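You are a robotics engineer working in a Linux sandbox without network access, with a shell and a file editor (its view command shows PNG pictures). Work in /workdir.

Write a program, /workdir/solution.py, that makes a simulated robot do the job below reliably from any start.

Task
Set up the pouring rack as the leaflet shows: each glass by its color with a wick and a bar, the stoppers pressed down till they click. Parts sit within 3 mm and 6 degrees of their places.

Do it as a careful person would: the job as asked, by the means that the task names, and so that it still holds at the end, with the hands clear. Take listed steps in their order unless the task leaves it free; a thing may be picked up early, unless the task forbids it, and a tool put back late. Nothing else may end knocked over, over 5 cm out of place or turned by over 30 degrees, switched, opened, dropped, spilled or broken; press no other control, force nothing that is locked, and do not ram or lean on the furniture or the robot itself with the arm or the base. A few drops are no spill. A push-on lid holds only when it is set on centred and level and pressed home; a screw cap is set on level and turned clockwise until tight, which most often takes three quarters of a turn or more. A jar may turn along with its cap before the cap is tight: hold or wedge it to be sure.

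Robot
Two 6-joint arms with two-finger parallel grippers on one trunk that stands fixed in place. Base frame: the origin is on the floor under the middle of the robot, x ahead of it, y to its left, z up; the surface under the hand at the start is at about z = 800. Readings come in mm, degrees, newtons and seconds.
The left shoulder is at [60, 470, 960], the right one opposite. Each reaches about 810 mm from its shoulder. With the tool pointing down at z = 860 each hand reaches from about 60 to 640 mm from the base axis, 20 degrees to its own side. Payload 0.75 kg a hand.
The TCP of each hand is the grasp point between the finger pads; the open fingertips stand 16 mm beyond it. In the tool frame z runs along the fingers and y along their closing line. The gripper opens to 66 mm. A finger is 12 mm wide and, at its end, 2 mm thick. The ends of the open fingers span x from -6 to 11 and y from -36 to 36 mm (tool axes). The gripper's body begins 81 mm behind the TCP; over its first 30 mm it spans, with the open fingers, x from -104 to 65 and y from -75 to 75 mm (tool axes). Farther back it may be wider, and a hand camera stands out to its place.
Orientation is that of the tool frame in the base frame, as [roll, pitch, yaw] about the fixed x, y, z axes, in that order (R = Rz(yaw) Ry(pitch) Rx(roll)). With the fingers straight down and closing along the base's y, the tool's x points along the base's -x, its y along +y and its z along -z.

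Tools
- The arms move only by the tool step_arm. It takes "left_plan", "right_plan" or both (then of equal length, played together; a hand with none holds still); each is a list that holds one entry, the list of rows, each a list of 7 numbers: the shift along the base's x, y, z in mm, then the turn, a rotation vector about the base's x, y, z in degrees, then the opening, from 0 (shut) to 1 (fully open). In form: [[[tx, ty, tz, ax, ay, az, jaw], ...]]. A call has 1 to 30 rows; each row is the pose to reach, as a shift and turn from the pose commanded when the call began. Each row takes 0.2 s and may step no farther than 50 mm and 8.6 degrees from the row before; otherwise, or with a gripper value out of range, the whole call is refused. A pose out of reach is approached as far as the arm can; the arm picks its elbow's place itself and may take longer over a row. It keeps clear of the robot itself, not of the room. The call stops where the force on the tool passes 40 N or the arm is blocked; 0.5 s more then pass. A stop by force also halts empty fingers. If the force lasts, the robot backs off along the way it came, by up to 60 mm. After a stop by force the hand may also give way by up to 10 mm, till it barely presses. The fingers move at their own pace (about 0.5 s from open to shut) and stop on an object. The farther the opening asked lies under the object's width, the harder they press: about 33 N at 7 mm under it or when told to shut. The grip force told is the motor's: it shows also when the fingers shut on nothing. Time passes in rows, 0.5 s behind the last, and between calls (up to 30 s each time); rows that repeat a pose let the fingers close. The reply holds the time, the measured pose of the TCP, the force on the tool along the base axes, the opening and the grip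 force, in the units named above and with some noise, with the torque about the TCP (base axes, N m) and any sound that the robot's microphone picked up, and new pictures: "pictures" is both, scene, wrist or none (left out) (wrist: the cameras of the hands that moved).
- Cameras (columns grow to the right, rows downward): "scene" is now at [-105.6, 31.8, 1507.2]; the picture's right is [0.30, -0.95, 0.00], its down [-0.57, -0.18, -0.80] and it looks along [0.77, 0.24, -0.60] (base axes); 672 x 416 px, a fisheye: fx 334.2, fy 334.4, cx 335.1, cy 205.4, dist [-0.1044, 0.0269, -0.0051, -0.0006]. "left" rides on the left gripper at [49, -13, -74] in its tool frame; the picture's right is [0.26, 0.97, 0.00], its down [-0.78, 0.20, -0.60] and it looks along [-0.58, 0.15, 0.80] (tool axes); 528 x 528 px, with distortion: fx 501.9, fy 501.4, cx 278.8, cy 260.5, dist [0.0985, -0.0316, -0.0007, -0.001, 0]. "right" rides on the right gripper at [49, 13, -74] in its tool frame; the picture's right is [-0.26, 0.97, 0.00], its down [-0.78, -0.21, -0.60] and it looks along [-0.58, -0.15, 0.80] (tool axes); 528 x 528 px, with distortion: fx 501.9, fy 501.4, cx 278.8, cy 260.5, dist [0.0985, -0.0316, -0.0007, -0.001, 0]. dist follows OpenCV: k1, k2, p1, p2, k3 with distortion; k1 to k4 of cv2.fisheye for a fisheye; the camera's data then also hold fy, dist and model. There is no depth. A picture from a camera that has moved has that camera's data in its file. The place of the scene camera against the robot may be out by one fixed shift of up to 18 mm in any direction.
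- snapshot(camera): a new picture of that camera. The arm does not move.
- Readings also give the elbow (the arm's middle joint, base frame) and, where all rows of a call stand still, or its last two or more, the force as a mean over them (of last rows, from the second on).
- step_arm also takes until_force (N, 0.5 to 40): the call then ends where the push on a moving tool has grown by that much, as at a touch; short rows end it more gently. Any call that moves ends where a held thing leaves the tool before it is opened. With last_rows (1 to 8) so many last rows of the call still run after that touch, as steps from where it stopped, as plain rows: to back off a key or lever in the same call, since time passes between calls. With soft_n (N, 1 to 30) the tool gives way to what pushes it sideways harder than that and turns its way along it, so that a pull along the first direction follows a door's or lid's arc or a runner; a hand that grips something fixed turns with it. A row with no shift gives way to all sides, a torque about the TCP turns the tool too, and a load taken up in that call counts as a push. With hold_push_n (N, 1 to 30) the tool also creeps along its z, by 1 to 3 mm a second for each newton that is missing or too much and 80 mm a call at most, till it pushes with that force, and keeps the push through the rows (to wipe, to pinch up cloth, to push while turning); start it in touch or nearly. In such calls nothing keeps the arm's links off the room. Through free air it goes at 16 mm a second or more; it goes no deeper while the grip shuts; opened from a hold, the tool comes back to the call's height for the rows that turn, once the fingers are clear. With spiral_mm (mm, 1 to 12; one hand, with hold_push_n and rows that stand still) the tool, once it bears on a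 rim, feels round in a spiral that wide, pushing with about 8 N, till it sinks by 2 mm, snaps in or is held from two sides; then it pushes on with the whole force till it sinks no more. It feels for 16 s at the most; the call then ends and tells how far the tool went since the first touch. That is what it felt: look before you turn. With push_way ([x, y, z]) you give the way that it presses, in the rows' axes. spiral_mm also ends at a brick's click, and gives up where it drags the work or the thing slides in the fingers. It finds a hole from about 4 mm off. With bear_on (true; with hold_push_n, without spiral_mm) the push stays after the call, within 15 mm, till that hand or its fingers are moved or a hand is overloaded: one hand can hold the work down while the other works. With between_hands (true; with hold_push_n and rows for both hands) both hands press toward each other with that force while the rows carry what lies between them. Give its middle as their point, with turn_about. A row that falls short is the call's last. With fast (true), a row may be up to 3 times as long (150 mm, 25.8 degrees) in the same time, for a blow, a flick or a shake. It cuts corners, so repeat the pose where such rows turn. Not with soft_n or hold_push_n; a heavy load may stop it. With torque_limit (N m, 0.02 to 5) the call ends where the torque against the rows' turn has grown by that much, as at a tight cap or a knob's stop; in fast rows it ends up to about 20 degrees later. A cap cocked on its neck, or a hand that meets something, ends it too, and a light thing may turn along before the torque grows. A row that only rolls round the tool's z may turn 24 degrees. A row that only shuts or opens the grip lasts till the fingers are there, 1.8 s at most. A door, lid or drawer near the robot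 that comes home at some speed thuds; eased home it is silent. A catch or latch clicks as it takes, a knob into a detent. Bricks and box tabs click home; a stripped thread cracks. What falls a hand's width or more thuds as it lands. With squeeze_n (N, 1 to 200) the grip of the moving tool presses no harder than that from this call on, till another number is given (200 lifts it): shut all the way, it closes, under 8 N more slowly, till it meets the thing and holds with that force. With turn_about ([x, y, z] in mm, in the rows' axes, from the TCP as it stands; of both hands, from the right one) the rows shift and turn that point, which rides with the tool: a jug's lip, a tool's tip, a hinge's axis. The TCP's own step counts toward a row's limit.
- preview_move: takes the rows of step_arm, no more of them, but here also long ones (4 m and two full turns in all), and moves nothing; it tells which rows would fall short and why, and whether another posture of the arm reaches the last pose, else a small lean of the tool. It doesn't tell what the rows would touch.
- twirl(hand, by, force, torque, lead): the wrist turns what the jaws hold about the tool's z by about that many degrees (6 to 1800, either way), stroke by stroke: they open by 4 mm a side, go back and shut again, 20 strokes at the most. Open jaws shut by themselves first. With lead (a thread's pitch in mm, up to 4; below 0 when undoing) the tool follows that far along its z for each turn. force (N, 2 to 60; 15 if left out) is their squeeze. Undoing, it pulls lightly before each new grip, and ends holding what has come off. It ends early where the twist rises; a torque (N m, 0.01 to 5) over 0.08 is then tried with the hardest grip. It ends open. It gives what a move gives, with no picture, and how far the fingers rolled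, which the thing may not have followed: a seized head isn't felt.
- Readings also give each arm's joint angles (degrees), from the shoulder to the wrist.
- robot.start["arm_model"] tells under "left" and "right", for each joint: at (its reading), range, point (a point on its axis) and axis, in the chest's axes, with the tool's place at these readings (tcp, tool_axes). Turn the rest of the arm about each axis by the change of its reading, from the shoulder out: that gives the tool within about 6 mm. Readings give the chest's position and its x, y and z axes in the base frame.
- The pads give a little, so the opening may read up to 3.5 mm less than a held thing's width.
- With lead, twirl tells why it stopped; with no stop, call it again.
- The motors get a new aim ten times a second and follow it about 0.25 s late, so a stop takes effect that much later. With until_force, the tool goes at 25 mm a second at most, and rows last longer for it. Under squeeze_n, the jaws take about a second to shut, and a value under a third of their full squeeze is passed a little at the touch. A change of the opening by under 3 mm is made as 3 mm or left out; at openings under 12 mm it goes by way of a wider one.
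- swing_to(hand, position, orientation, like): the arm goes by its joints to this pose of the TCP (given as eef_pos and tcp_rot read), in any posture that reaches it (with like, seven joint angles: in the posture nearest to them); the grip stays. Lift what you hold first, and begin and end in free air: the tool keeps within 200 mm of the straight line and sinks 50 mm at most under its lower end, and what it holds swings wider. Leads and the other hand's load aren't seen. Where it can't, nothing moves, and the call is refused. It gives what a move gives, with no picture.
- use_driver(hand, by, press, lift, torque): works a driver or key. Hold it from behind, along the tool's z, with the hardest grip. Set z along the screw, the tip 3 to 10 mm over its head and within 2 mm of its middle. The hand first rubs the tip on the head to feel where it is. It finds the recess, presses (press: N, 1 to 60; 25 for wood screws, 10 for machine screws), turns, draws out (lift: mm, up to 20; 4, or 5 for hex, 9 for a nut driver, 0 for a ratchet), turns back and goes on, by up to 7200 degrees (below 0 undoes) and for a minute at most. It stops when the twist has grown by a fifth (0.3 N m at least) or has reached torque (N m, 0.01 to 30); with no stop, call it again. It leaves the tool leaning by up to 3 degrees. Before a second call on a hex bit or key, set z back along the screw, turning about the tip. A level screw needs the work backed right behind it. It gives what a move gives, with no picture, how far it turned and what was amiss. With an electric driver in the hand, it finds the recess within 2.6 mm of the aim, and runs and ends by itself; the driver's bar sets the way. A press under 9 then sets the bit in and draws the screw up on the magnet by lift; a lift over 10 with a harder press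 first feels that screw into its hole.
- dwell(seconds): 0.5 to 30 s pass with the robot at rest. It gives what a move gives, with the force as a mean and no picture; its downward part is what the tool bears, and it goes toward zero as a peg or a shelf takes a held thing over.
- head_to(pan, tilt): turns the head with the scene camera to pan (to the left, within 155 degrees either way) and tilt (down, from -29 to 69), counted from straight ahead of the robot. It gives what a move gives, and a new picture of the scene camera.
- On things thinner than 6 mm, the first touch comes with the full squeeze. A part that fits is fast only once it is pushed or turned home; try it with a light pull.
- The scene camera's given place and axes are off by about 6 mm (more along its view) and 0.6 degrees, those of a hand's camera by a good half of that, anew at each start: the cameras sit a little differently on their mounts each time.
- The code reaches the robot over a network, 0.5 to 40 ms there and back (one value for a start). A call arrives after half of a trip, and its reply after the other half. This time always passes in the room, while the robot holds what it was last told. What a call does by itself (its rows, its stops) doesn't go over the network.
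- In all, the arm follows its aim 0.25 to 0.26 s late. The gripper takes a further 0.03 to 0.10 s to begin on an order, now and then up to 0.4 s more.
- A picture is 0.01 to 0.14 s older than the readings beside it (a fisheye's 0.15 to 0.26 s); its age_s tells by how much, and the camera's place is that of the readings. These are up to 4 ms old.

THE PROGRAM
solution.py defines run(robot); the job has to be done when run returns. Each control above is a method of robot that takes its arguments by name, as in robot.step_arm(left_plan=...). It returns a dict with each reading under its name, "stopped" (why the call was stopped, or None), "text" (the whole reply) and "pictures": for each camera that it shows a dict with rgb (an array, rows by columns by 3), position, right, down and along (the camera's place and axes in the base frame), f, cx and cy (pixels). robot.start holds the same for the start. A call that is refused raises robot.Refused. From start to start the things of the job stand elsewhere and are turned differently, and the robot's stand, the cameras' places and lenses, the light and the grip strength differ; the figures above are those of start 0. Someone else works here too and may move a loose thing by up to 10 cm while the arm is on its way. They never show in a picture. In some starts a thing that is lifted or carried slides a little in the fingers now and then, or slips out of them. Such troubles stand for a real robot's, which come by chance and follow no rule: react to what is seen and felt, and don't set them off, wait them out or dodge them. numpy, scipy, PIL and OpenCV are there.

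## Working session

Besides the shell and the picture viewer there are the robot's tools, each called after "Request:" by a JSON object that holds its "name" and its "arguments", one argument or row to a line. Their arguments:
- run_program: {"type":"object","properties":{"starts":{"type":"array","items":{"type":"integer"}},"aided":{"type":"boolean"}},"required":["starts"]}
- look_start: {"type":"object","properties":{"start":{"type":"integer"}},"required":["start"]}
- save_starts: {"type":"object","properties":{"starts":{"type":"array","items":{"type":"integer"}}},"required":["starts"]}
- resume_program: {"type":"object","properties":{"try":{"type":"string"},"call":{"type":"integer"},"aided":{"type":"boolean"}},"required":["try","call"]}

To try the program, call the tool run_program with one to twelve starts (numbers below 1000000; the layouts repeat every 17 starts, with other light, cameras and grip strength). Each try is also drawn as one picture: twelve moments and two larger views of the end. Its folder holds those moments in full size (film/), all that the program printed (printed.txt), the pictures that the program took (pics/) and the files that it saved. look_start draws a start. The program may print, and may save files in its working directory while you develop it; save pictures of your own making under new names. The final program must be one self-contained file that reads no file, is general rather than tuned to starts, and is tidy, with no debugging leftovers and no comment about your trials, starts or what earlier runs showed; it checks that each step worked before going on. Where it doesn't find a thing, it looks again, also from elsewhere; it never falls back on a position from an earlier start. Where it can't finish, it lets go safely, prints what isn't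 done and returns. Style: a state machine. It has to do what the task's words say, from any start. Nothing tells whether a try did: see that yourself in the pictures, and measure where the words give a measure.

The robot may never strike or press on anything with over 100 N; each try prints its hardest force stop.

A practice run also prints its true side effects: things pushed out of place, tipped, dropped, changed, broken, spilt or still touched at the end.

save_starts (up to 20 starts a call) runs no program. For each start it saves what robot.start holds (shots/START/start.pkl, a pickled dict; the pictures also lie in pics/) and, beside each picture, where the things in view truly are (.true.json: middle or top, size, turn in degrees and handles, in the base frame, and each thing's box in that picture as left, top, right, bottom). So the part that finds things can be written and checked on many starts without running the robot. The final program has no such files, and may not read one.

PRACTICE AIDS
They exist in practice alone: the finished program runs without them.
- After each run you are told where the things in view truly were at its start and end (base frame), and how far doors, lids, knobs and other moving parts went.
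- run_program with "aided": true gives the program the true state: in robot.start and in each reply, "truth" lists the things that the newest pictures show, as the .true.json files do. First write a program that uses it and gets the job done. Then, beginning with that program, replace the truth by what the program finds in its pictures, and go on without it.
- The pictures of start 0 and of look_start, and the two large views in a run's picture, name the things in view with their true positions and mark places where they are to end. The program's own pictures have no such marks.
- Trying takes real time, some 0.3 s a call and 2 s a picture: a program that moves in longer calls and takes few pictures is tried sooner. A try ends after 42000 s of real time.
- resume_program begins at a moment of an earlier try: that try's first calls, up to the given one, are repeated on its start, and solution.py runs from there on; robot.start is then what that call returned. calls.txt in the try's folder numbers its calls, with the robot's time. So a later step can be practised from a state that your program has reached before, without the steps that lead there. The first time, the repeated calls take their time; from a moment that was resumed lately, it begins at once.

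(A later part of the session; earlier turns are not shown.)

```bash
cd /workdir && cat src/00_head.py src/10_geometry.py src/20_shapes.py src/25_parts.py
```

```text
"""Sets up the votive pouring rack as its leaflet shows.

A state machine (class Job, at the end) calibrates both arms on pictures of the rack, finds the
parts, and then takes the leaflet's steps in their order: glasses, wicks, bars, stoppers, marker.
Every part is located by fitting its outline to hand-camera pictures: where it lies, in the
fingers, and again where it was put. Lengths are in mm, angles in degrees, poses are 4 x 4.
"""
import itertools
from functools import lru_cache

import cv2
import numpy as np
from numpy.linalg import inv, norm
from scipy.spatial import ConvexHull
from scipy.spatial.transform import Rotation


# ---------------------------------------------------------------------------------- geometry

X, Y, Z = np.eye(3)


def rot(vector):
    """Rotation matrices of rotation vectors."""
    vector = np.asarray(vector, float)
    matrices = Rotation.from_rotvec(vector.reshape(-1, 3), degrees=True).as_matrix()
    return matrices.reshape(vector.shape[:-1] + (3, 3))


def about(axis, angle):
    return rot(np.multiply.outer(angle, axis))


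def rotvec(R):
    return Rotation.from_matrix(R.reshape(-1, 3, 3)).as_rotvec(degrees=True).reshape(R.shape[:-1])


def pose(p=(0, 0, 0), R=np.eye(3)):
    p = np.asarray(p, float)
    T = np.zeros(np.broadcast_shapes(p.shape[:-1], R.shape[:-2]) + (4, 4))
    T[..., :3, :3], T[..., :3, 3], T[..., 3, 3] = R, p, 1
    return T


def upright(p, yaw=0.0):
    return pose(p, about(Z, yaw))


def twist(x):
    """The pose of a shift x[:3] and a turn x[3:]."""
    return pose(x[..., :3], rot(x[..., 3:]))


def untwist(T):
    return np.concatenate([T[..., :3, 3], rotvec(T[..., :3, :3])], -1)


def shifted(T, by):
    return pose(by) @ T


def apply(T, points):
    """Points (n, 3) in the frames T (..., 4, 4)."""
    return points @ np.swapaxes(T[..., :3, :3], -1, -2) + T[..., None, :3, 3]


def unit(v):
    return v / np.maximum(norm(v, axis=-1, keepdims=True), 1e-9)


def wrap(angle, period=360.0):
    return (angle + period / 2) % period - period / 2


def heading(v):
    return np.degrees(np.arctan2(v[..., 1], v[..., 0]))


def tilt(T):
    return np.degrees(np.arccos(np.clip(T[..., 2, 2], -1, 1)))


def pointing(azimuth, lean):
    """Tool axes with the camera toward `azimuth` and the fingers leaning that way from straight down."""
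    return about(Z, azimuth) @ about(Y, -np.asarray(lean, float)) @ np.diag([1.0, -1.0, -1.0])


def line(start, end, step=12.0, swing=5.0):
    """Poses from start (left out) to end."""
    shift, turn = end[:3, 3] - start[:3, 3], rotvec(end[:3, :3] @ start[:3, :3].T)
    count = int(max(norm(shift) / step, norm(turn) / swing)) + 1
    part = np.arange(1, count + 1)[:, None] / count
    return pose(start[:3, 3] + part * shift, rot(part * turn) @ start[:3, :3])



# ------------------------------------------------------------------------------------ shapes

class Hull:
    """The convex solid round some corners."""

    def __init__(self, corners):
        self.corners = np.array(corners, float)
        self.planes = np.unique(ConvexHull(self.corners).equations.round(6), axis=0)

    def distance(self, points):
        return (points @ self.planes[:, :3].T + self.planes[:, 3]).max(-1)

    def edges(self, spacing):
        touching = abs(self.corners @ self.planes[:, :3].T + self.planes[:, 3]) < 1e-2
        return np.vstack([segment(self.corners[i], self.corners[j], spacing)
                          for i, j in itertools.combinations(range(len(touching)), 2)
                          if (touching[i] & touching[j]).sum() > 1])

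    def flanks(self, spacing, eye=None):
        return np.zeros((0, 6))


class Taper:
    """An upright cylinder or cone, from radius r0 at height z0 to r1 at z1."""

    def __init__(self, z0, r0, z1, r1, at=(0, 0)):
        self.ends = [(np.r_[at, z0], r0), (np.r_[at, z1], r1)]
        self.middle, self.half = np.r_[at, (z0 + z1) / 2], (z1 - z0) / 2
        self.radius, self.slope = (r0 + r1) / 2, (r1 - r0) / (z1 - z0)

    def distance(self, points):
        x, y, z = np.moveaxis(points - self.middle, -1, 0)
        side = (np.hypot(x, y) - self.radius - self.slope * z) / np.hypot(1, self.slope)
        return np.maximum(side, abs(z) - self.half)

    def edges(self, spacing):
        return np.vstack([ring(centre, radius, spacing) for centre, radius in self.ends])

    def flanks(self, spacing, eye=None):
        """Lines up its side: all round, or the two that bound it as seen from `eye`."""
        if eye is None:
            angles = np.linspace(0, 360, max(3, int(6.3 * self.radius / spacing)), endpoint=False)
        else:
            eye = eye - self.middle
            cosine = (self.radius + self.slope * eye[2]) / max(norm(eye[:2]), 1e-6)
            if abs(cosine) > 0.95:
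                return np.zeros((0, 6))
            angles = heading(eye) + np.degrees(np.arccos(cosine)) * np.array([-1, 1])
        return np.vstack([segment(*(centre + radius * out for centre, radius in self.ends), spacing)
                          for out in about(Z, angles)[..., 0]])


def block(xs, ys, zs):
    return Hull(list(itertools.product(xs, ys, zs)))


def segment(a, b, spacing):
    """Rows of a point and the direction of the edge that it lies on."""
    count = max(2, int(norm(b - a) / spacing))
    return np.c_[a + (np.arange(count)[:, None] + 0.5) / count * (b - a), np.tile(unit(b - a), (count, 1))]


def ring(centre, radius, spacing):
    axes = about(Z, np.linspace(0, 360, max(10, int(6.3 * radius / spacing)), endpoint=False))
    return np.c_[centre + radius * axes[..., 0], axes[..., 1]]


class Shape:
    """Solids less holes, with painted marks; its origin is the middle of its underside."""

    def __init__(self, solids, holes=(), marks=(), spacing=2.0):
        self.solids, self.holes, self.spacing = solids, holes, spacing
        edges = np.vstack([piece.edges(spacing) for piece in (*solids, *holes)])
        across = unit(np.cross(edges[:, 3:], [0.36, 0.48, 0.8]))
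        turns = rot(np.multiply.outer(np.arange(0, 360, 10), edges[:, 3:]))
        filled = (self.distance(edges[:, :3] + 0.3 * (turns @ across[..., None])[..., 0]) < 0).mean(0)
        self.creases = np.vstack([edges[(filled > 0.1) & (filled < 0.44)], *marks])
        self.skin = np.vstack([lines(max(spacing, 6))[:, :3] for solid in solids
                               for lines in (solid.edges, solid.flanks)])
        self.centre = (self.skin.min(0) + self.skin.max(0)) / 2
        self.size = norm(self.skin - self.centre, axis=1).max()

    def distance(self, points):
        """At least so far the points are from it; below zero inside."""
        d = np.min([solid.distance(points) for solid in self.solids], 0)
        for hole in self.holes:
            d = np.maximum(d, -hole.distance(points))
        return d

    def hides(self, points, eye, margin):
        """Whether the line from each point to the eye comes nearer to it than `margin`."""
        ways, length = unit(eye - points), norm(eye - points, axis=1)
        along = ((self.centre - points) * ways).sum(1)
        open_ = np.flatnonzero(norm(points + along[:, None] * ways - self.centre, axis=1) < self.size + margin)
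        gone, hidden = np.maximum(along - self.size - margin, 0.3), np.zeros(len(points), bool)
        end = np.minimum(along + self.size + margin, length - 25)
        while len(open_ := open_[gone[open_] < end[open_]]):
            d = self.distance(points[open_] + gone[open_, None] * ways[open_]) - margin
            hidden[open_] = d < 0
            gone[open_] += np.maximum(d, np.minimum(0.3 + 0.2 * gone[open_], 2.0))
            open_ = open_[d >= 0]
        return hidden

    def outline(self, eye):
        """The edges that are seen from `eye`."""
        flanks = np.vstack([solid.flanks(self.spacing, eye) for solid in self.solids])
        edges = np.vstack([self.creases, flanks[abs(self.distance(flanks[:, :3])) < 0.1]])
        endways = abs((unit(eye - edges[:, :3]) * edges[:, 3:]).sum(1)) > 0.985
        return edges[~endways & ~self.hides(edges[:, :3], eye, -0.12)]


TABLE, MAT = 800.0, 808.0
RACK_TOP, RACK_FLOOR = 28.0, 16.0
SEATS = {"teal": (48, -48), "pink": (48, 48), "purple": (-48, -48), "yellow": (-48, 48)}
DOTS = {"teal": (17, -79), "pink": (17, 79), "purple": (-79, -79), "yellow": (-79, 79)}

RACK = Shape([block((-95, 95), (-95, 95), (0, RACK_TOP))],
             [Taper(RACK_FLOOR, 24.8, RACK_TOP, 24.8, at) for at in SEATS.values()]
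             + [Taper(RACK_FLOOR, 5.4, RACK_TOP, 5.4)],
             [ring(np.r_[at, RACK_TOP], 8, 2.5) for at in DOTS.values()], spacing=4)
GLASS = Shape([Taper(1.7, 24, 65, 25)], [Taper(7, 21, 65, 21.9)], spacing=2.5)
WICK = Shape([Taper(0, 10, 0.6, 10), Taper(0.6, 1.9, 5.7, 1.9), Taper(5.7, 1.3, 94, 1.3), Taper(94, 1.3, 99, 0.5)],
             spacing=1.5)
BAR = Shape([block((-34, 34), (-5.5, 5.5), (5.5, 12)), block((-34, -27), (-5.5, 5.5), (0, 6)),
             block((27, 34), (-5.5, 5.5), (0, 6)), Taper(5.5, 8, 12, 8)], [Taper(5.5, 2, 12, 2)], spacing=1.3)
STOPPER = Shape([Taper(0, 8, 10.5, 8), Taper(10.5, 8, 15, 5)], [Taper(0, 1.5, 15, 1.5)], spacing=0.8)
MARKER = Shape([Taper(0, 5, 77, 5), block((-16.8, 16.8), (-5.9, 5.9), (75.7, 98.8))], spacing=1.8)
HOLDER = Shape([block((-15, 15), (-15, 15), (0, 12))], [Taper(1, 6, 12, 6)])
LEAFLET = Shape([Hull([(x + back, y, z) for x, z in ((0, 5), (148.5, 262)) for y in (-210, 210) for back in (0, 1)])],
                spacing=12)


@lru_cache(maxsize=None)
def fingers(opening):
    """The fingers in the tool frame, at an opening in whole mm."""
    blade = [(x, y, 16.5) for x in (-3.5, 6.5) for y in (0, 2)] + \
            [(x, y, -47) for x in (-16, 23.5) for y in (0, 23)] + [(x, 0, -66) for x in (-19, 12)]
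    root = [(x, y, z) for x, z in ((-16, -45), (18, -37), (25, -41), (28, -47), (25, -56), (20, -81), (-22, -81))
            for y in (7, 30)]
    return Shape([Hull(np.add(corners, [0, opening / 2, 0]) * [1, side, 1])
                  for corners in (blade, root) for side in (-1, 1)], spacing=8)
```

```bash
cd /workdir && cat src/30_vision.py src/40_arm.py
```

```text
# ------------------------------------------------------------------------------------ vision

def camera_pose(picture):
    u, _, vt = np.linalg.svd(np.c_[picture["right"], picture["down"], picture["along"]])
    return pose(picture["position"], u @ vt)


def sample(image, pixels):
    """The image at pixels (rows, columns, 2)."""
    return cv2.remap(image, pixels.astype(np.float32), None, cv2.INTER_LINEAR, borderMode=cv2.BORDER_REPLICATE)


class View:
    """A picture, the pose of its camera, and the shapes (with poses) that rode in front of it."""

    def __init__(self, picture, camera, riders=()):
        self.pose, self.riders = camera, list(riders)
        self.rgb = cv2.GaussianBlur(picture["rgb"].astype(np.float32), (0, 0), 0.7)
        self.shade = np.log(self.rgb + 25)
        self.light = cv2.GaussianBlur(self.rgb.mean(-1), (0, 0), 5) + 25
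        self.grain = max(float(np.median(norm(self.shade[2:] - self.shade[:-2], axis=-1))), 0.015)
        self.focal = np.array([picture["f"], picture["fy"]])
        self.middle = np.array([picture["cx"], picture["cy"]])
        self.dist, self.fisheye = np.array(picture["dist"]), picture["model"] == "fisheye"

    def project(self, points):
        x, y, z = np.moveaxis((points - self.pose[:3, 3]) @ self.pose[:3, :3], -1, 0)
        x, y, k = x / np.maximum(z, 1), y / np.maximum(z, 1), self.dist
        r2 = x * x + y * y + 1e-12
        if self.fisheye:
            angle = np.arctan(r2 ** 0.5)
            scale = angle * np.polyval([*k[::-1], 1], angle ** 2) / r2 ** 0.5
            return np.stack([x * scale, y * scale], -1) * self.focal + self.middle
        scale = np.polyval([k[4], k[1], k[0], 1], np.minimum(r2, 1.5))
        bent = [x * scale + 2 * k[2] * x * y + k[3] * (r2 + 2 * x * x),
                y * scale + 2 * k[3] * x * y + k[2] * (r2 + 2 * y * y)]
        return np.stack(bent, -1) * self.focal + self.middle

    def shows(self, points, things=()):
        """Which points are in the picture and not hidden by the riders or the things."""
        pixels = self.project(points)
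        shown = ((pixels > 4) & (pixels < np.array(self.rgb.shape[1::-1]) - 5)).all(-1)
        for group, margin in ((self.riders, 0.6), (things, -0.2)):
            for shape, T in group:
                eye = apply(inv(T), self.pose[None, :3, 3])[0]
                shown[shown] = ~shape.hides(apply(inv(T), points[shown]), eye, margin)
        return shown

    def outline(self, shape, T, things):
        edges = shape.outline(apply(inv(T), self.pose[None, :3, 3])[0])
        return edges[self.shows(apply(T, edges[:, :3]), things)]

    def profiles(self, edges, T, offsets):
        """The contrast across each edge at offsets (px) from it, and how far it moves as T is twisted."""
        pixels = self.project(apply(T, edges[:, :3]))
        along = unit(self.project(apply(T, edges[:, :3] + 0.05 * edges[:, 3:])) - pixels)
        across = np.c_[along[:, 1], -along[:, 0]]
        moved = self.project(apply(T @ twist(0.01 * np.eye(6)), edges[:, :3])) - pixels
        grid = pixels[:, None] + offsets[:, None] * across[:, None]
        steps = [sample(self.rgb, grid + (aside * along + across)[:, None])
                 - sample(self.rgb, grid + (aside * along - across)[:, None]) for aside in (-2, 0, 2)]
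        contrast = norm(np.mean(steps, 0), axis=-1) - 0.7 * norm(np.std(steps, 0), axis=-1)
        noise = 3 * self.grain * sample(self.light, pixels[:, None])
        return np.maximum(contrast, 0) / noise, (moved * across).sum(-1).T / 0.01


class Fit:
    """The pose at which a shape's edges match those in some views.

    `spread` is how far the guess may be off, along and about its own axes. `matched` is the share
    of the visible edges that were found, `count` their number.
    """

    def __init__(self, shape, guess, spread, views, things=()):
        self.pose, self.views, self.spread = guess, views, np.maximum(spread, 1e-3)
        self.guess, self.matched, self.count = guess, 0.0, 0
        self.covariance = np.diag(self.spread ** 2)
        for stage in (self.search, self.refine):
            self.edges = [view.outline(shape, self.pose, things) for view in views]
            if sum(map(len, self.edges)) < 10:
                return
            stage()

    def profiles(self, offsets, every=1):
        pairs = [view.profiles(edges[::every], self.pose, offsets)
                 for view, edges in zip(self.views, self.edges) if len(edges)]
        return (np.vstack(column) for column in zip(*pairs))

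    def search(self):
        """Narrows a cloud of trial poses down on the best match."""
        draws = np.random.default_rng(0).normal(size=(3000, 6))
        cloud, offsets = np.diag(self.spread ** 2) * 1.7, np.arange(-50.0, 51)
        for _ in range(6):
            contrast, slopes = self.profiles(offsets, sum(map(len, self.edges)) // 200 + 1)
            trials = draws @ np.linalg.cholesky(cloud).T
            shifts = trials @ slopes.T
            blur = np.clip(shifts.std() / 6, 0.7, 4)
            reward = cv2.GaussianBlur(contrast ** 2 / (1 + contrast ** 2), (0, 1), blur)
            scores = reward[np.arange(len(reward)), np.clip(np.rint(shifts) + 50, 0, 100).astype(int)].mean(1)
            strayed = (((untwist(inv(self.guess) @ self.pose) + trials) / self.spread) ** 2).sum(1)
            best = trials[np.argsort(np.log(scores + 1e-6) - 0.008 * strayed)[-30:]]
            self.pose = self.pose @ twist(best[-8:].mean(0))
            cloud = np.cov(best.T) + 0.1 * cloud

    def refine(self):
        offsets = np.arange(-5, 5.1, 0.5)
        for window in (2.5, 2.0, 1.5, 1.5):
            contrast, slopes = self.profiles(offsets)
            before, peak, after = contrast[:, :-2], contrast[:, 1:-1], contrast[:, 2:]
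            weighted = np.sqrt(peak) * (peak >= np.maximum(before, after)) * np.exp(-0.5 * (offsets[1:-1] / window) ** 2)
            pick = np.arange(len(peak)), weighted.argmax(1)
            before, peak, after = before[pick], peak[pick], after[pick]
            found = offsets[1:-1][pick[1]] + 0.25 * np.clip((before - after) / (before - 2 * peak + after - 1e-6), -1, 1)
            trust = peak ** 2 / (1 + peak ** 2) * (weighted[pick] > 0)
            strayed, step = untwist(inv(self.guess) @ self.pose), np.zeros(6)
            for _ in range(5):
                misses = found - slopes @ step
                weights = trust / (1 + (misses / (0.4 * window)) ** 2) ** 2
                self.covariance = inv(slopes.T * weights @ slopes + np.diag(self.spread ** -2))
                step = self.covariance @ (slopes.T @ (weights * found) - strayed * self.spread ** -2)
            self.pose = self.pose @ twist(step)
        hits = (abs(misses) < 1.2) & (trust > 0.35)
        self.matched, self.count = hits.mean(), int(hits.sum())


def scan(view, shape, height, levels, centre, reach, yaws=(0,), step=1.5, count=1):
    """Upright poses, best first, at which the shape's edges at `height` match the view.

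    The search covers a square that reaches so far from `centre`, with the shape standing on each of the levels.
    """
    face = shape.creases[abs(shape.creases[:, 2] - height) < 0.1]
    rim = int(abs(face[:, :2]).max() * 1.42 / step) + 2
    cells = int(reach / step)
    offsets = np.arange(-cells - rim, cells + rim + 1) * step
    ground = np.stack(np.meshgrid(centre[0] + offsets, centre[1] + offsets, 0.0, indexing="ij"), -1)[:, :, 0]
    trials, scores = list(itertools.product(levels, yaws)), []
    for level in levels:
        pixels = view.project(ground + (level + height) * Z)
        flat = sample(view.shade, pixels)
        slope = (cv2.Sobel(flat, cv2.CV_32F, 0, 1) + 1j * cv2.Sobel(flat, cv2.CV_32F, 1, 0)) / 4
        field = (slope ** 2).sum(-1) / ((abs(slope) ** 2).sum(-1) + (4 * view.grain) ** 2)
        field *= ((pixels > 3) & (pixels < np.array(view.rgb.shape[1::-1]) - 4)).all(-1)
        field = cv2.GaussianBlur(np.dstack([field.real, field.imag]).astype(np.float32), (0, 0), 0.6)
        for yaw in yaws:
            R = about(Z, yaw)
            i, j, _ = np.rint(face[:, :3] @ R.T / step + rim).astype(int).T
            doubled = 2 * np.radians(heading(face[:, 3:] @ R.T) + 90)
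            stencil = np.zeros((2 * rim + 1, 2 * rim + 1, 2), np.float32)
            np.add.at(stencil, (i, j), np.c_[np.cos(doubled), np.sin(doubled)] / len(face))
            scores.append(cv2.matchTemplate(field, stencil, cv2.TM_CCORR))
    best, which, poses = np.max(scores, 0), np.argmax(scores, 0), []
    for _ in range(count):
        i, j = np.unravel_index(best.argmax(), best.shape)
        level, yaw = trials[which[i, j]]
        poses.append((best[i, j], upright(ground[i + rim, j + rim] + level * Z, yaw)))
        cv2.circle(best, (int(j), int(i)), int(0.5 * rim), -1.0, -1)
    return poses

# -------------------------------------------------------------------------------------- arms

FULL_OPENING = 66.0


class Kinematics:
    """An arm as its motors read it. With all joints at zero it points straight up."""

    def __init__(self, model, chest):
        points = np.array(model["point"]) + chest
        self.shoulder = points[1]
        upper = points[3] - points[1]
        self.upper = norm(upper)
        self.crank = np.degrees(np.arctan2(norm(upper[:2]), upper[2])) - model["at"][1]
        self.fore = norm(points[5] - points[3])
        self.hand = norm(np.array(model["tcp"]) + chest - points[5])

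    def frames(self, q):
        """Joint axes, elbow, wrist and tool pose."""
        waist = about(Z, q[..., 0])
        fore = waist @ about(Y, q[..., 1] + q[..., 2])
        rolled = fore @ about(Z, q[..., 3])
        tool = rolled @ about(Y, q[..., 4]) @ about(Z, q[..., 5])
        elbow = self.shoulder + self.upper * (waist @ about(Y, q[..., 1] + self.crank))[..., 2]
        wrist = elbow + self.fore * fore[..., 2]
        axes = np.stack([waist[..., 2], waist[..., 1], waist[..., 1],
                         fore[..., 2], rolled[..., 1], tool[..., 2]], -2)
        return axes, elbow, wrist, pose(wrist + self.hand * tool[..., 2], tool)

    def forward(self, q):
        return self.frames(q)[3]

    def inverse(self, T):
        """Joints for tool poses; beyond its reach the arm comes out stretched."""
        d = T[..., :3, 3] - self.hand * T[..., :3, 2] - self.shoulder
        out, up = norm(d[..., :2], axis=-1), d[..., 2]
        cosine = (out ** 2 + up ** 2 - self.upper ** 2 - self.fore ** 2) / (2 * self.upper * self.fore)
        bend = np.arccos(np.clip(cosine, -1, 1))
        raised = np.arctan2(out, up) - np.arctan2(self.fore * np.sin(bend), self.upper + self.fore * np.cos(bend))
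        waist, shoulder, elbow = heading(d), np.degrees(raised) - self.crank, np.degrees(bend) + self.crank
        M = np.swapaxes(about(Z, waist) @ about(Y, shoulder + elbow), -1, -2) @ T[..., :3, :3]
        return np.stack([waist, shoulder, elbow, heading(M[..., :2, 2]), tilt(M),
                         np.degrees(np.arctan2(M[..., 2, 1], -M[..., 2, 0]))], -1)

    def torques(self, q, force):
        """Torques (N m) about the joints of a force on the tool."""
        axes, elbow, wrist, tool = self.frames(q)
        levers = tool[:3, 3] - [self.shoulder, self.shoulder, elbow, wrist, wrist, wrist]
        return (axes * np.cross(levers, force)).sum(-1) / 1000

    def gravity(self, q):
        """Rough torques (N m) of the arm's weight about its joints."""
        axes, elbow, wrist, tool = self.frames(q)
        masses = [(1, 0.8, 0.3 * self.shoulder + 0.7 * elbow), (2, 0.63, 0.45 * elbow + 0.55 * wrist),
                  (5, 0.72, apply(tool, np.array([[-12.0, 0, -115]]))[..., 0, :])]
        pivots = [self.shoulder, self.shoulder, elbow, wrist, wrist, wrist]
        torques = np.zeros(q.shape)
        for last, mass, centre in masses:
            for j in range(1, last + 1):
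                moment = np.cross(centre - pivots[j], -9.81e-3 * mass * Z)
                torques[..., j] += (axes[..., j, :] * moment).sum(-1)
        return torques


class Calibration:
    """Where the tool and its camera truly are, learnt from pictures of the rack.

    The parameters are the arm's stand (6), joint offsets (6), give per N m (6) and camera mount (6).
    """

    SPREAD = np.array([12, 12, 3, .3, .3, 1.5, .1, 2, 2, 2, 2, 2,
                       .01, .15, .2, .5, .5, .01, 3, 3, 3, .35, .35, .35])
    UNEXPLAINED = np.diag([.2, .2, .2, .05, .05, .05]) ** 2

    def __init__(self, kinematics, mount):
        self.kin, self.nominal_mount = kinematics, mount
        self.params = np.zeros(24)
        self.sightings = []

    def stand(self, params):
        return pose(self.kin.shoulder) @ twist(params[..., :6]) @ pose(-self.kin.shoulder)

    def flex(self, q, params):
        return params[..., 6:12] + params[..., 12:18] * self.kin.gravity(q)

    def tool(self, q, params=None):
        params = self.params if params is None else params
        return self.stand(params) @ self.kin.forward(q + self.flex(q, params))

    def mount(self, params=None):
        return self.nominal_mount @ twist((self.params if params is None else params)[..., 18:])

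    def joints(self, T):
        """The readings at which the tool truly is at T."""
        q = self.kin.inverse(inv(self.stand(self.params)) @ T)
        return q - self.flex(q - self.params[6:12], self.params)

    def add(self, q, known, seen, covariance):
        """Learns from a thing at a known pose that the camera saw at `seen` (camera axes) at the readings q."""
        self.sightings.append((q, known, inv(seen), inv(np.linalg.cholesky(covariance + self.UNEXPLAINED))))
        q, known, unseen, weight = (np.array(column) for column in zip(*self.sightings))
        for _ in range(3):
            trials = (self.params + np.vstack([np.zeros(24), 1e-3 * np.eye(24)]))[:, None]
            errors = untwist(unseen @ inv(self.tool(q, trials) @ self.mount(trials)) @ known)
            errors = np.einsum("nij,tnj->tni", weight, errors)
            misfit = (errors[0] ** 2).sum(-1, keepdims=True)
            errors *= (1 + misfit / max(25, 4 * np.median(misfit))) ** -0.5
            slope = (errors[1:] - errors[0]).reshape(24, -1) / 1e-3
            normal = slope @ slope.T + np.diag(self.SPREAD ** -2)
            self.params = self.params - np.linalg.solve(
                normal, slope @ errors[0].ravel() + self.params * self.SPREAD ** -2)


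class Trouble(Exception):
    """A step did not go as planned."""


class Arm:
    """Moves one arm to true poses, making up for its sag and for most of the friction in its joints."""

    SAG = np.array([0, 0.16, 0.2, 0.4, 0.4, 0])
    FRICTION = np.array([0.12, 0.05, 0.3, 0.15, 0.15, 0.25])
    FRICTION_PER_LOAD = np.array([0, 0.09, 0, 0, 0, 0])

    def __init__(self, robot, side):
        self.robot, self.side = robot, side
        model, chest = robot.start["arm_model"][side], np.array(robot.start["chest position"])
        tool = pose(model["tcp"] + chest, Rotation.from_matrix(np.transpose(model["tool_axes"])).as_matrix())
        self.kin = Kinematics(model, chest)
        self.cal = Calibration(self.kin, inv(tool) @ camera_pose(robot.start["pictures"][side]))
        self.play = np.zeros(6)
        self.opening = FULL_OPENING
        self.pressure = 0.0
        self.load = None
        self.read(robot.start)

    def read(self, reply):
        R = Rotation.from_euler("xyz", reply[self.side + "_tcp_rot"], degrees=True).as_matrix()
        self.q = self.kin.inverse(pose(reply[self.side + "_eef_pos"], R))
        self.width = reply[self.side + "_grip_width"]
        self.force = np.array(reply[self.side + "_wrist_force"])

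    @property
    def tool(self):
        return self.cal.tool(self.q)

    def aim(self, q):
        """The pose to command for the joints to get to q from the side that they are coming from."""
        torque = self.kin.gravity(q)
        friction = self.FRICTION + self.FRICTION_PER_LOAD * abs(torque)
        torque = torque + self.kin.torques(q, self.pressure * Z)
        return self.kin.forward(q - self.SAG * torque + friction * self.play)

    def command(self, rows, rest=2, **options):
        rows = [[*map(float, row), self.opening / FULL_OPENING] for row in [*rows, *[rows[-1]] * rest]]
        reply = self.robot.step_arm(**{self.side + "_plan": [rows]}, **options)
        self.read(reply)
        return reply

    def follow(self, path, turning=True, pressure=0.0):
        """Goes through a list of joint readings; without `turning` by shifts alone, which are more exact."""
        aims, previous = [self.aim(self.q)], self.q
        for q, self.pressure in zip(path, np.linspace(self.pressure, pressure, len(path) + 1)[1:]):
            self.play = np.clip(self.play + (q - previous) / 0.1, -1, 1)
            aim, previous = self.aim(q), q
            if not turning:
                aim = shifted(aims[0], (aim - aims[0])[:3] @ [0, 0, -self.kin.hand, 1])
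            aims.extend(line(aims[-1], aim, 48, 8.3))
        for first in range(0, len(aims) - 1, 20):
            origin, poses = aims[first], np.array(aims[first + 1:first + 21])
            rows = np.c_[poses[:, :3, 3] - origin[:3, 3], rotvec(poses[:, :3, :3] @ origin[:3, :3].T)]
            reply = self.command(rows.round(4), rest=2 * (first + 21 >= len(aims)))
            if reply["stopped"]:
                raise Trouble(f"the {self.side} arm stopped: {reply['stopped']}")
        return reply

    def glide(self, T, step=12.0):
        self.follow(self.cal.joints(line(self.tool, T, step)))

    def slide(self, *shifts, onward=False):
        """Goes straight from one of these shifts from its present place to the next.

        With `onward`, no main joint turns back, as friction would make it stick while the others go on.
        """
        stops = [shifted(self.tool, shift) for shift in (0 * Z, *shifts)]
        path = np.vstack([line(a, b, 8) for a, b in zip(stops, stops[1:])])
        path = self.cal.joints(path) + self.q - self.cal.joints(stops[0])
        if onward:
            path[:, 1:3] = np.maximum(path[:, 1:3], self.q[1:3])
        self.follow(path, turning=False)

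    def off(self, point, target):
        """The way from a point of the tool frame to a target."""
        return target - apply(self.tool, point[None])[0]

    def way_down(self, slope):
        """Per mm of height, whence the tool comes down with all its main joints turning forward."""
        axes, elbow, wrist, _ = self.kin.frames(self.q)
        waist, shoulder, fore = unit(np.cross(axes[:3], wrist - [self.kin.shoulder, self.kin.shoulder, elbow]))
        return (shoulder + fore) / (shoulder + fore)[2] - slope * waist

    def close_in(self, point, target, heights=(24, 13, 6, 2.5, 0), slope=0.22):
        """Brings a point of the tool frame down on a target, and tells how far it is still off."""
        way = self.way_down(slope)
        self.slide(*(self.off(point, target + height * way) for height in heights[:2]))
        trace = [self.off(point, target + heights[1] * way)]
        for height in heights[2:]:
            self.slide(self.off(point, target + height * way), onward=True)
            trace.append(self.off(point, target + height * way))
        print("close_in", way.round(2), *[e.round(1) for e in trace])
        return self.off(point, target)

    def grip(self, opening, **options):
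        self.opening = opening
        self.command([np.zeros(6)], **options)

    def look(self):
        picture = self.robot.snapshot(camera=self.side)["pictures"][self.side]
        self.q = self.kin.inverse(camera_pose(picture) @ inv(self.cal.nominal_mount))
        return View(picture, self.tool @ self.cal.mount(), [(fingers(round(self.width)), self.tool)])
```

```bash
cd /workdir && cat expb.py exp.py dv.py rec.py build.py tmp/t4.py
```

```text
def run(robot):
    R=Rec(robot,REPLAY)
    try: go(R)
    finally: R.save()
def jmove(a,T):
    q1=a.cal.joints(T); n=int(max(abs(q1-a.q)/np.array([3.5,3.5,3.5,5,5,6])))+1
    err=norm(a.cal.tool(q1)[:3,3]-T[:3,3])
    if err>2 or abs(q1[5])>172 or q1[4]>122 or abs(q1[3])>170: print('cannot',q1,err); return False
    a.follow(a.q+(q1-a.q)*np.arange(1,n+1)[:,None]/n); return True
def viewpose(a,target,dist,az,lean):
    az+=heading(np.array(target)-a.kin.shoulder)
    R=pointing(az,lean); ax=R@a.cal.mount()[:3,2]
    return pose(np.array(target)-(dist-90)*ax,R)
def descend(a,point,target,n):
    es=[]; p0=apply(a.tool,point[None])[0]
    for i in range(n):
        t=np.r_[target[:2],p0[2]+(target[2]-p0[2])*(i+1)/n]; a.slide(a.off(point,t),onward=True); es.append(a.off(point,t))
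    print('descend',*[e.round(1) for e in es],'F',a.force)
VIEWS=[(280,180,-10),(240,120,0),(260,90,25),(240,35,35),(200,40,15),(200,-35,35),(260,-90,20),(220,-130,5),(200,180,-25),(220,180,15)]
def calibrate(R,a,rack):
    for k,(d,az,lean) in enumerate(VIEWS):
        T=viewpose(a,rack[:3,3]+[0,0,28],d+20,az,lean)
        if not jmove(a,T): continue
        R.tag='cal'; v=a.look(); g=rack; R.tag=''
        if k<3: sc,g=scan(v,RACK,RACK_TOP,800+np.arange(-30,31,10),rack[:2,3],50,heading(rack[:3,0])+np.arange(-6,7,3),2.5)[0]
        f=Fit(RACK,g,np.array([4,4,6,2,2,2]),[v]); e=untwist(inv(T)@a.tool)
        if f.matched>.5: a.cal.add(a.q,rack,inv(v.pose)@f.pose,f.covariance)
def snap(R,a,tag):
    R.tag=tag; v=a.look(); R.tag=''; R.log[-1][2]['cam']=v.pose; R.log[-1][2]['tool']=a.tool; R.log[-1][2]['width']=a.width; return v
REPLAY=('011',104)
O=np.zeros(3)
def over(a,T,z=1000):
    if a.tool[2,3]<z-20: a.glide(shifted(a.tool,[0,0,z-a.tool[2,3]]),20)
    assert jmove(a,shifted(T,[0,0,max(0,z-T[2,3])]))
def pick(R,a,shape,P,point,az,lean,opening,name,up=45):
    G=pose(point,pointing(az,lean))@pose([-1.5,0,-8]); 
    a.grip(66); over(a,P@G); a.glide(shifted(P@G,[0,0,up+40]),20); v1=snap(R,a,name)
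    f=Fit(shape,P,np.array([3,3,2,.3,.3,3 if shape in(BAR,MARKER) else 0]),[v1]); P=f.pose
    a.glide(shifted(P@G,[0,0,up])); v2=snap(R,a,name)
    f=Fit(shape,P,np.array([2,2,2,.3,.3,2 if shape in(BAR,MARKER) else 0]),[v1,v2]); P=f.pose; print(len(R.log),name,untwist(P),'%.2f'%f.matched)
    a.grip(opening); a.close_in(O,(P@G)[:3,3],(up-5,20,8,0),.12); T=a.tool; a.grip(0); print('width',a.width,'moved',untwist(inv(T)@a.tool),'F',a.force)
    H=inv(a.tool)@P; a.slide([0,0,25]); a.glide(shifted(a.tool,[0,0,70])); v=snap(R,a,name+'held')
    f=Fit(shape,a.tool@H,np.array([1.5,1.5,1.5,2,2,2 if shape in(BAR,MARKER) else 0]),[v]); H2=inv(a.tool)@f.pose
    print('in hand',untwist(inv(H)@H2),'%.2f %d'%(f.matched,f.count),np.sqrt(np.diag(f.covariance)),'w',a.width); return H2,G
def ok(a,T):
    q=a.cal.joints(T); return (q[...,2]>30)&(q[...,2]<150)&(abs(q[...,3])<130)&(q[...,4]<115)&(q[...,4]>20)&(abs(q[...,5])<165),q
def show(R,a,b,H,name):
    over(a,a.tool,1050)
    Rs=Rotation.random(20000,random_state=1).as_matrix(); c=np.array([380,-40,1080.]); n=-Rs[:,:,2]
    T=pose(c,Rs)@inv(H); good,q=ok(a,T); good&=(n[:,1]>.7)&(n[:,2]>.1)&(T[:,1,2]>.4)
    k=np.flatnonzero(good)[abs(q[good]-a.q).max(1).argmin()]; jmove(a,T[k]); n=n[k]
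    Rb=Rotation.random(20000,random_state=2).as_matrix(); ax=Rb@b.cal.mount()[:3,2]; Tb=pose(c-55*ax,Rb); good,q=ok(b,Tb)
    for lo,hi in((.97,1),(.8,.85)):
        g=good&(-ax@n>lo)&(-ax@n<hi)&(Rb[:,1,2]<-.2); k=np.flatnonzero(g)[abs(q[g]-b.q).max(1).argmin()]
        jmove(b,shifted(Tb[k],[0,90,0])); b.glide(Tb[k]); snap(R,b,name+'under'); b.glide(shifted(Tb[k],[0,90,0]))
def thread(R,r,shape,H,goal,W,things,name,under,offs):
    T=goal@inv(H); over(r,T); r.glide(shifted(T,offs[0])); vs=[snap(R,r,name+'over')]
    r.glide(shifted(T,offs[1])); vs.append(snap(R,r,name+'over'))
    f=Fit(shape,r.tool@H,np.array([1.5,1.5,1.5,2,2,2*(shape is BAR)]),vs[-1:]); print(len(R.log),'slip',untwist(inv(r.tool@H)@f.pose)); H=inv(r.tool)@f.pose
    f=Fit(WICK,W,np.array([1.5,1.5,1.5,.6,.6,0]),vs,things); print('wick by right',untwist(inv(W)@f.pose),f.matched,f.count); W=f.pose
    tip=apply(W,np.array([[0,0,99.]]))[0]; hole=apply(H,np.array([[0,0,under]]))[0]
    r.close_in(hole,tip+1*Z,(28,14,6,2.5,0),.12); snap(R,r,name+'over')
    descend(r,hole,tip-8*Z,2); snap(R,r,name+'in'); return hole,tip,W
def go(R):
    tr=R.start['truth']; get=lambda n:[t for t in tr if t['name']==n]
    t=get('pouring rack')[0]; rack=upright([*t['centre'][:2],800],t['yaw']+90)
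    l,r=Arm(R,'left'),Arm(R,'right')
    park={'left':pose([230,430,1100],pointing(180,0)),'right':pose([230,-430,1100],pointing(180,0))}
    jmove(l,park['left']); jmove(r,park['right'])
    R.head_to(pan=0,tilt=48)
    calibrate(R,r,rack); jmove(r,park['right']); calibrate(R,l,rack)
    at=lambda t,yaw=0:upright([*t['centre'][:2],t['foot_top_z'][0]],yaw)
    seat=rack@pose([-48,48,16])
    P=at(get('yellow votive glass')[0]); H,G=pick(R,l,GLASS,P,[0,0,48],heading(P[:3,3]-l.kin.shoulder)+180,0,66,'glass',50)
    goal=seat@upright(O,heading(seat[:3,3]-l.kin.shoulder)-heading(P[:3,3]-l.kin.shoulder)); T=goal@inv(H)
    over(l,T); l.glide(shifted(T,[0,0,50])); l.close_in(H[:3,3],goal[:3,3]+13*Z)
    descend(l,H[:3,3],goal[:3,3]+.5*Z,2); l.grip(66); l.slide(45*Z); v=snap(R,l,'glassput'); f=Fit(GLASS,seat,np.array([2,2,3,1,1,0]),[v],[(RACK,rack)]); print('glass put',untwist(inv(seat)@f.pose),f.matched)
    P=at(min(get('votive wick'),key=lambda t:t['centre'][1])); H,G=pick(R,l,WICK,P,[0,0,88],heading(P[:3,3]-l.kin.shoulder)+180,0,30,'wick',35)
    goal=seat@upright([0,0,7],heading(seat[:3,3]-l.kin.shoulder)-heading(P[:3,3]-l.kin.shoulder)); T=goal@inv(H)
    over(l,T,1020); l.glide(shifted(T,[0,0,80])); snap(R,l,'wickover'); l.glide(shifted(T,[0,0,40])); l.close_in(H[:3,3],goal[:3,3]+1*Z); snap(R,l,'wickover')
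    l.grip(30); l.slide(45*Z); l.grip(66); vs=[snap(R,l,'wickput')]
    jmove(l,viewpose(l,seat[:3,3]+70*Z,170,110,0)); vs.append(snap(R,l,'wickput'))
    f=Fit(WICK,goal,np.array([2,2,3,2,2,0]),vs,[(GLASS,seat)]); print(len(R.log),'wick put',untwist(inv(goal)@f.pose),f.matched); W=f.pose
    jmove(l,park['left'])
    t=min(get('wick bar'),key=lambda t:abs(t['centre'][1]+239)); P=at(t,wrap(t['yaw'],180))
    H,G=pick(R,r,BAR,P,np.array([-28.5,0,5])-8.5*pointing(0,35)[:,2],0,35,26,'bar')
    goal=seat@upright([0,0,59.5],90); hole,tip,W=thread(R,r,BAR,H,goal,W,[(GLASS,seat)],'bar',5.5,[[25,0,75],[-10,-22,70]])
    r.close_in(hole,np.r_[seat[:2,3],seat[2,3]+65],(20,13,6,2.5,0),.1); print(r.force); snap(R,r,'barin'); r.grip(26); r.slide(60*Z); r.grip(66); v=snap(R,r,'barput')
    f=Fit(BAR,goal,np.array([2,2,1,1,1,3]),[v]); print(len(R.log),'bar put',untwist(inv(goal)@f.pose),f.matched); B=f.pose
    t=[t for t in get('wick stopper') if t['tilt']<10][0]; P=at(t)
    H,G=pick(R,r,STOPPER,P,np.array([0,0,5.5])-8.5*pointing(70,35)[:,2]+[*(3*pointing(70,0)[:2,0]),0],70,35,32,'stopper')
    goal=upright(B[:3,3]+12*Z,20); hole,tip,W=thread(R,r,STOPPER,H,goal,W,[(GLASS,seat),(BAR,B)],'stop',0,[[20,-32,70],[-15,-32,65]])
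    r.close_in(hole,goal[:3,3]+4*Z,(16,11,5,0),.1); print(len(R.log),r.force)
    for i in range(16):
        q=r.cal.joints(shifted(r.tool,r.off(hole,goal[:3,3]))); rep=r.follow([q,q],pressure=2.5*i)
        print(i,r.off(hole,goal[:3,3]),r.force,tilt(r.tool@H).round(1),[k for k in rep if 'left' not in k and 'right' not in k][5:])
        if 'click' in rep['text']: print([x for x in rep['text'].split('\n') if 'click' in x]); break
    snap(R,r,'stopin'); r.follow([r.q,r.q]); print(r.force); r.grip(32); r.slide(50*Z); snap(R,r,'stopput')
    t=get('scent marker')[0]; P=at(t,wrap(t['yaw'],180)); print(len(R.log))
    H,G=pick(R,r,MARKER,P,[0,0,92],180,0,34,'marker',40)
    goal=rack@upright([0,0,16],90); T=goal@inv(H); over(r,T,1040); r.glide(shifted(T,[0,25,60])); v=snap(R,r,'markover')
    f=Fit(RACK,rack,np.array([1.5,1.5,1,.2,.2,.5]),[v],[(GLASS,seat),(MARKER,r.tool@H)]); print('rack',untwist(inv(rack)@f.pose),f.matched,f.count)
    r.close_in(H[:3,3],goal[:3,3]+14*Z); snap(R,r,'markover')
    for h in (10,6,2,0): descend(r,H[:3,3],goal[:3,3]+h*Z,1)
    snap(R,r,'markover'); r.grip(34); r.slide(50*Z); snap(R,r,'markput')
"""dev drawing helpers"""
import sys; sys.path.insert(0,'/workdir')
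from lib import *
import pickle,time
np.set_printoptions(suppress=True,linewidth=200,precision=2)
def load(run):
    import glob
    return pickle.load(open(glob.glob(f'/workdir/runs/{run}*/log.pkl')[0],'rb'))
def draw(view,items,zoom=1,crop=None,things=(),text=None,flip=False):
    im=np.clip(view.rgb,0,255).astype(np.uint8); o=np.zeros(2)
    if crop is not None:
        c,h=crop; o=np.rint(np.array(c)-h); im=cv2.warpAffine(im,np.float32([[1,0,-o[0]],[0,1,-o[1]]]),(2*h,2*h))
    im=cv2.resize(im,None,fx=zoom,fy=zoom,interpolation=cv2.INTER_CUBIC)
    cols=[(255,0,255),(0,255,0),(0,200,255),(255,255,0)]
    for k,(shape,T) in enumerate(items):
        e=view.outline(shape,T,things) if isinstance(shape,Shape) else shape
        if len(e)==0: continue
        for p in (view.project(apply(T,e[:,:3]))-o+.5)*zoom-.5:
            if abs(p).max()<1e4: cv2.circle(im,(int(p[0]*16),int(p[1]*16)),14,cols[k%4],-1,cv2.LINE_AA,4)
    if flip: im=np.ascontiguousarray(im[::-1,::-1])
    if text: cv2.putText(im,text,(4,14),0,.45,(255,255,0),1,cv2.LINE_AA)
    return im
def sheet(ims,out,cols=3):
    h=max(i.shape[0] for i in ims);w=max(i.shape[1] for i in ims); rows=(len(ims)+cols-1)//cols
    S=np.zeros((rows*h,min(cols,len(ims))*w,3),np.uint8)
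    for k,i in enumerate(ims): S[k//cols*h:k//cols*h+i.shape[0],k%cols*w:k%cols*w+i.shape[1]]=i
    cv2.imwrite(out,S[...,::-1])
import pickle,glob
class Rec:
    """dev: records all replies; replays those of an earlier run up to a call"""
    def __init__(s,robot,replay=None):
        s.robot=robot; s.start=robot.start; s.Refused=robot.Refused; s.tag=''; s.old=[]
        if replay:
            s.old=pickle.load(open(glob.glob(f'/workdir/runs/{replay[0]}*/log.pkl')[0],'rb'))[:replay[1]+1]; s.start=s.old[0][2]
        s.log=[('start',{},dict(s.start),'')]
    def __getattr__(s,name):
        def call(**kw):
            if len(s.log)<len(s.old):
                n,_,r,_=s.old[len(s.log)]; assert n==name,(len(s.log),n,name)
            else: r=getattr(s.robot,name)(**kw)
            s.log.append((name,kw,dict(r),s.tag)); return r
        return call
    def save(s): pickle.dump(s.log,open('log.pkl','wb'))
np.set_printoptions(suppress=True,linewidth=200,precision=2)
"""python3 build.py [extra.py ...]  -> solution.py (src/* + extras); also writes lib.py (src/* only)"""
import glob,sys
src=''.join(open(f).read() for f in sorted(glob.glob('src/*.py'))).rstrip()+'\n'
open('lib.py','w').write(src)
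open('solution.py','w').write(src+''.join('\n\n'+open(f).read() for f in sys.argv[1:]))
import sys; sys.path.insert(0,'/workdir')
from dv import *
L=load(sys.argv[1]); ims=[]
for i,(n,kw,r,tag) in enumerate(L):
    if tag in sys.argv[2].split(',') or n in sys.argv[2].split(','):
        for p in r['pictures'].values():
            im=p['rgb'].copy(); cv2.putText(im,f"{i} {tag} {r.get('width','')}",(4,14),0,.5,(255,255,0),1); ims.append(im)
sheet(ims,sys.argv[3],int(sys.argv[4]) if len(sys.argv)>4 else 3)
```

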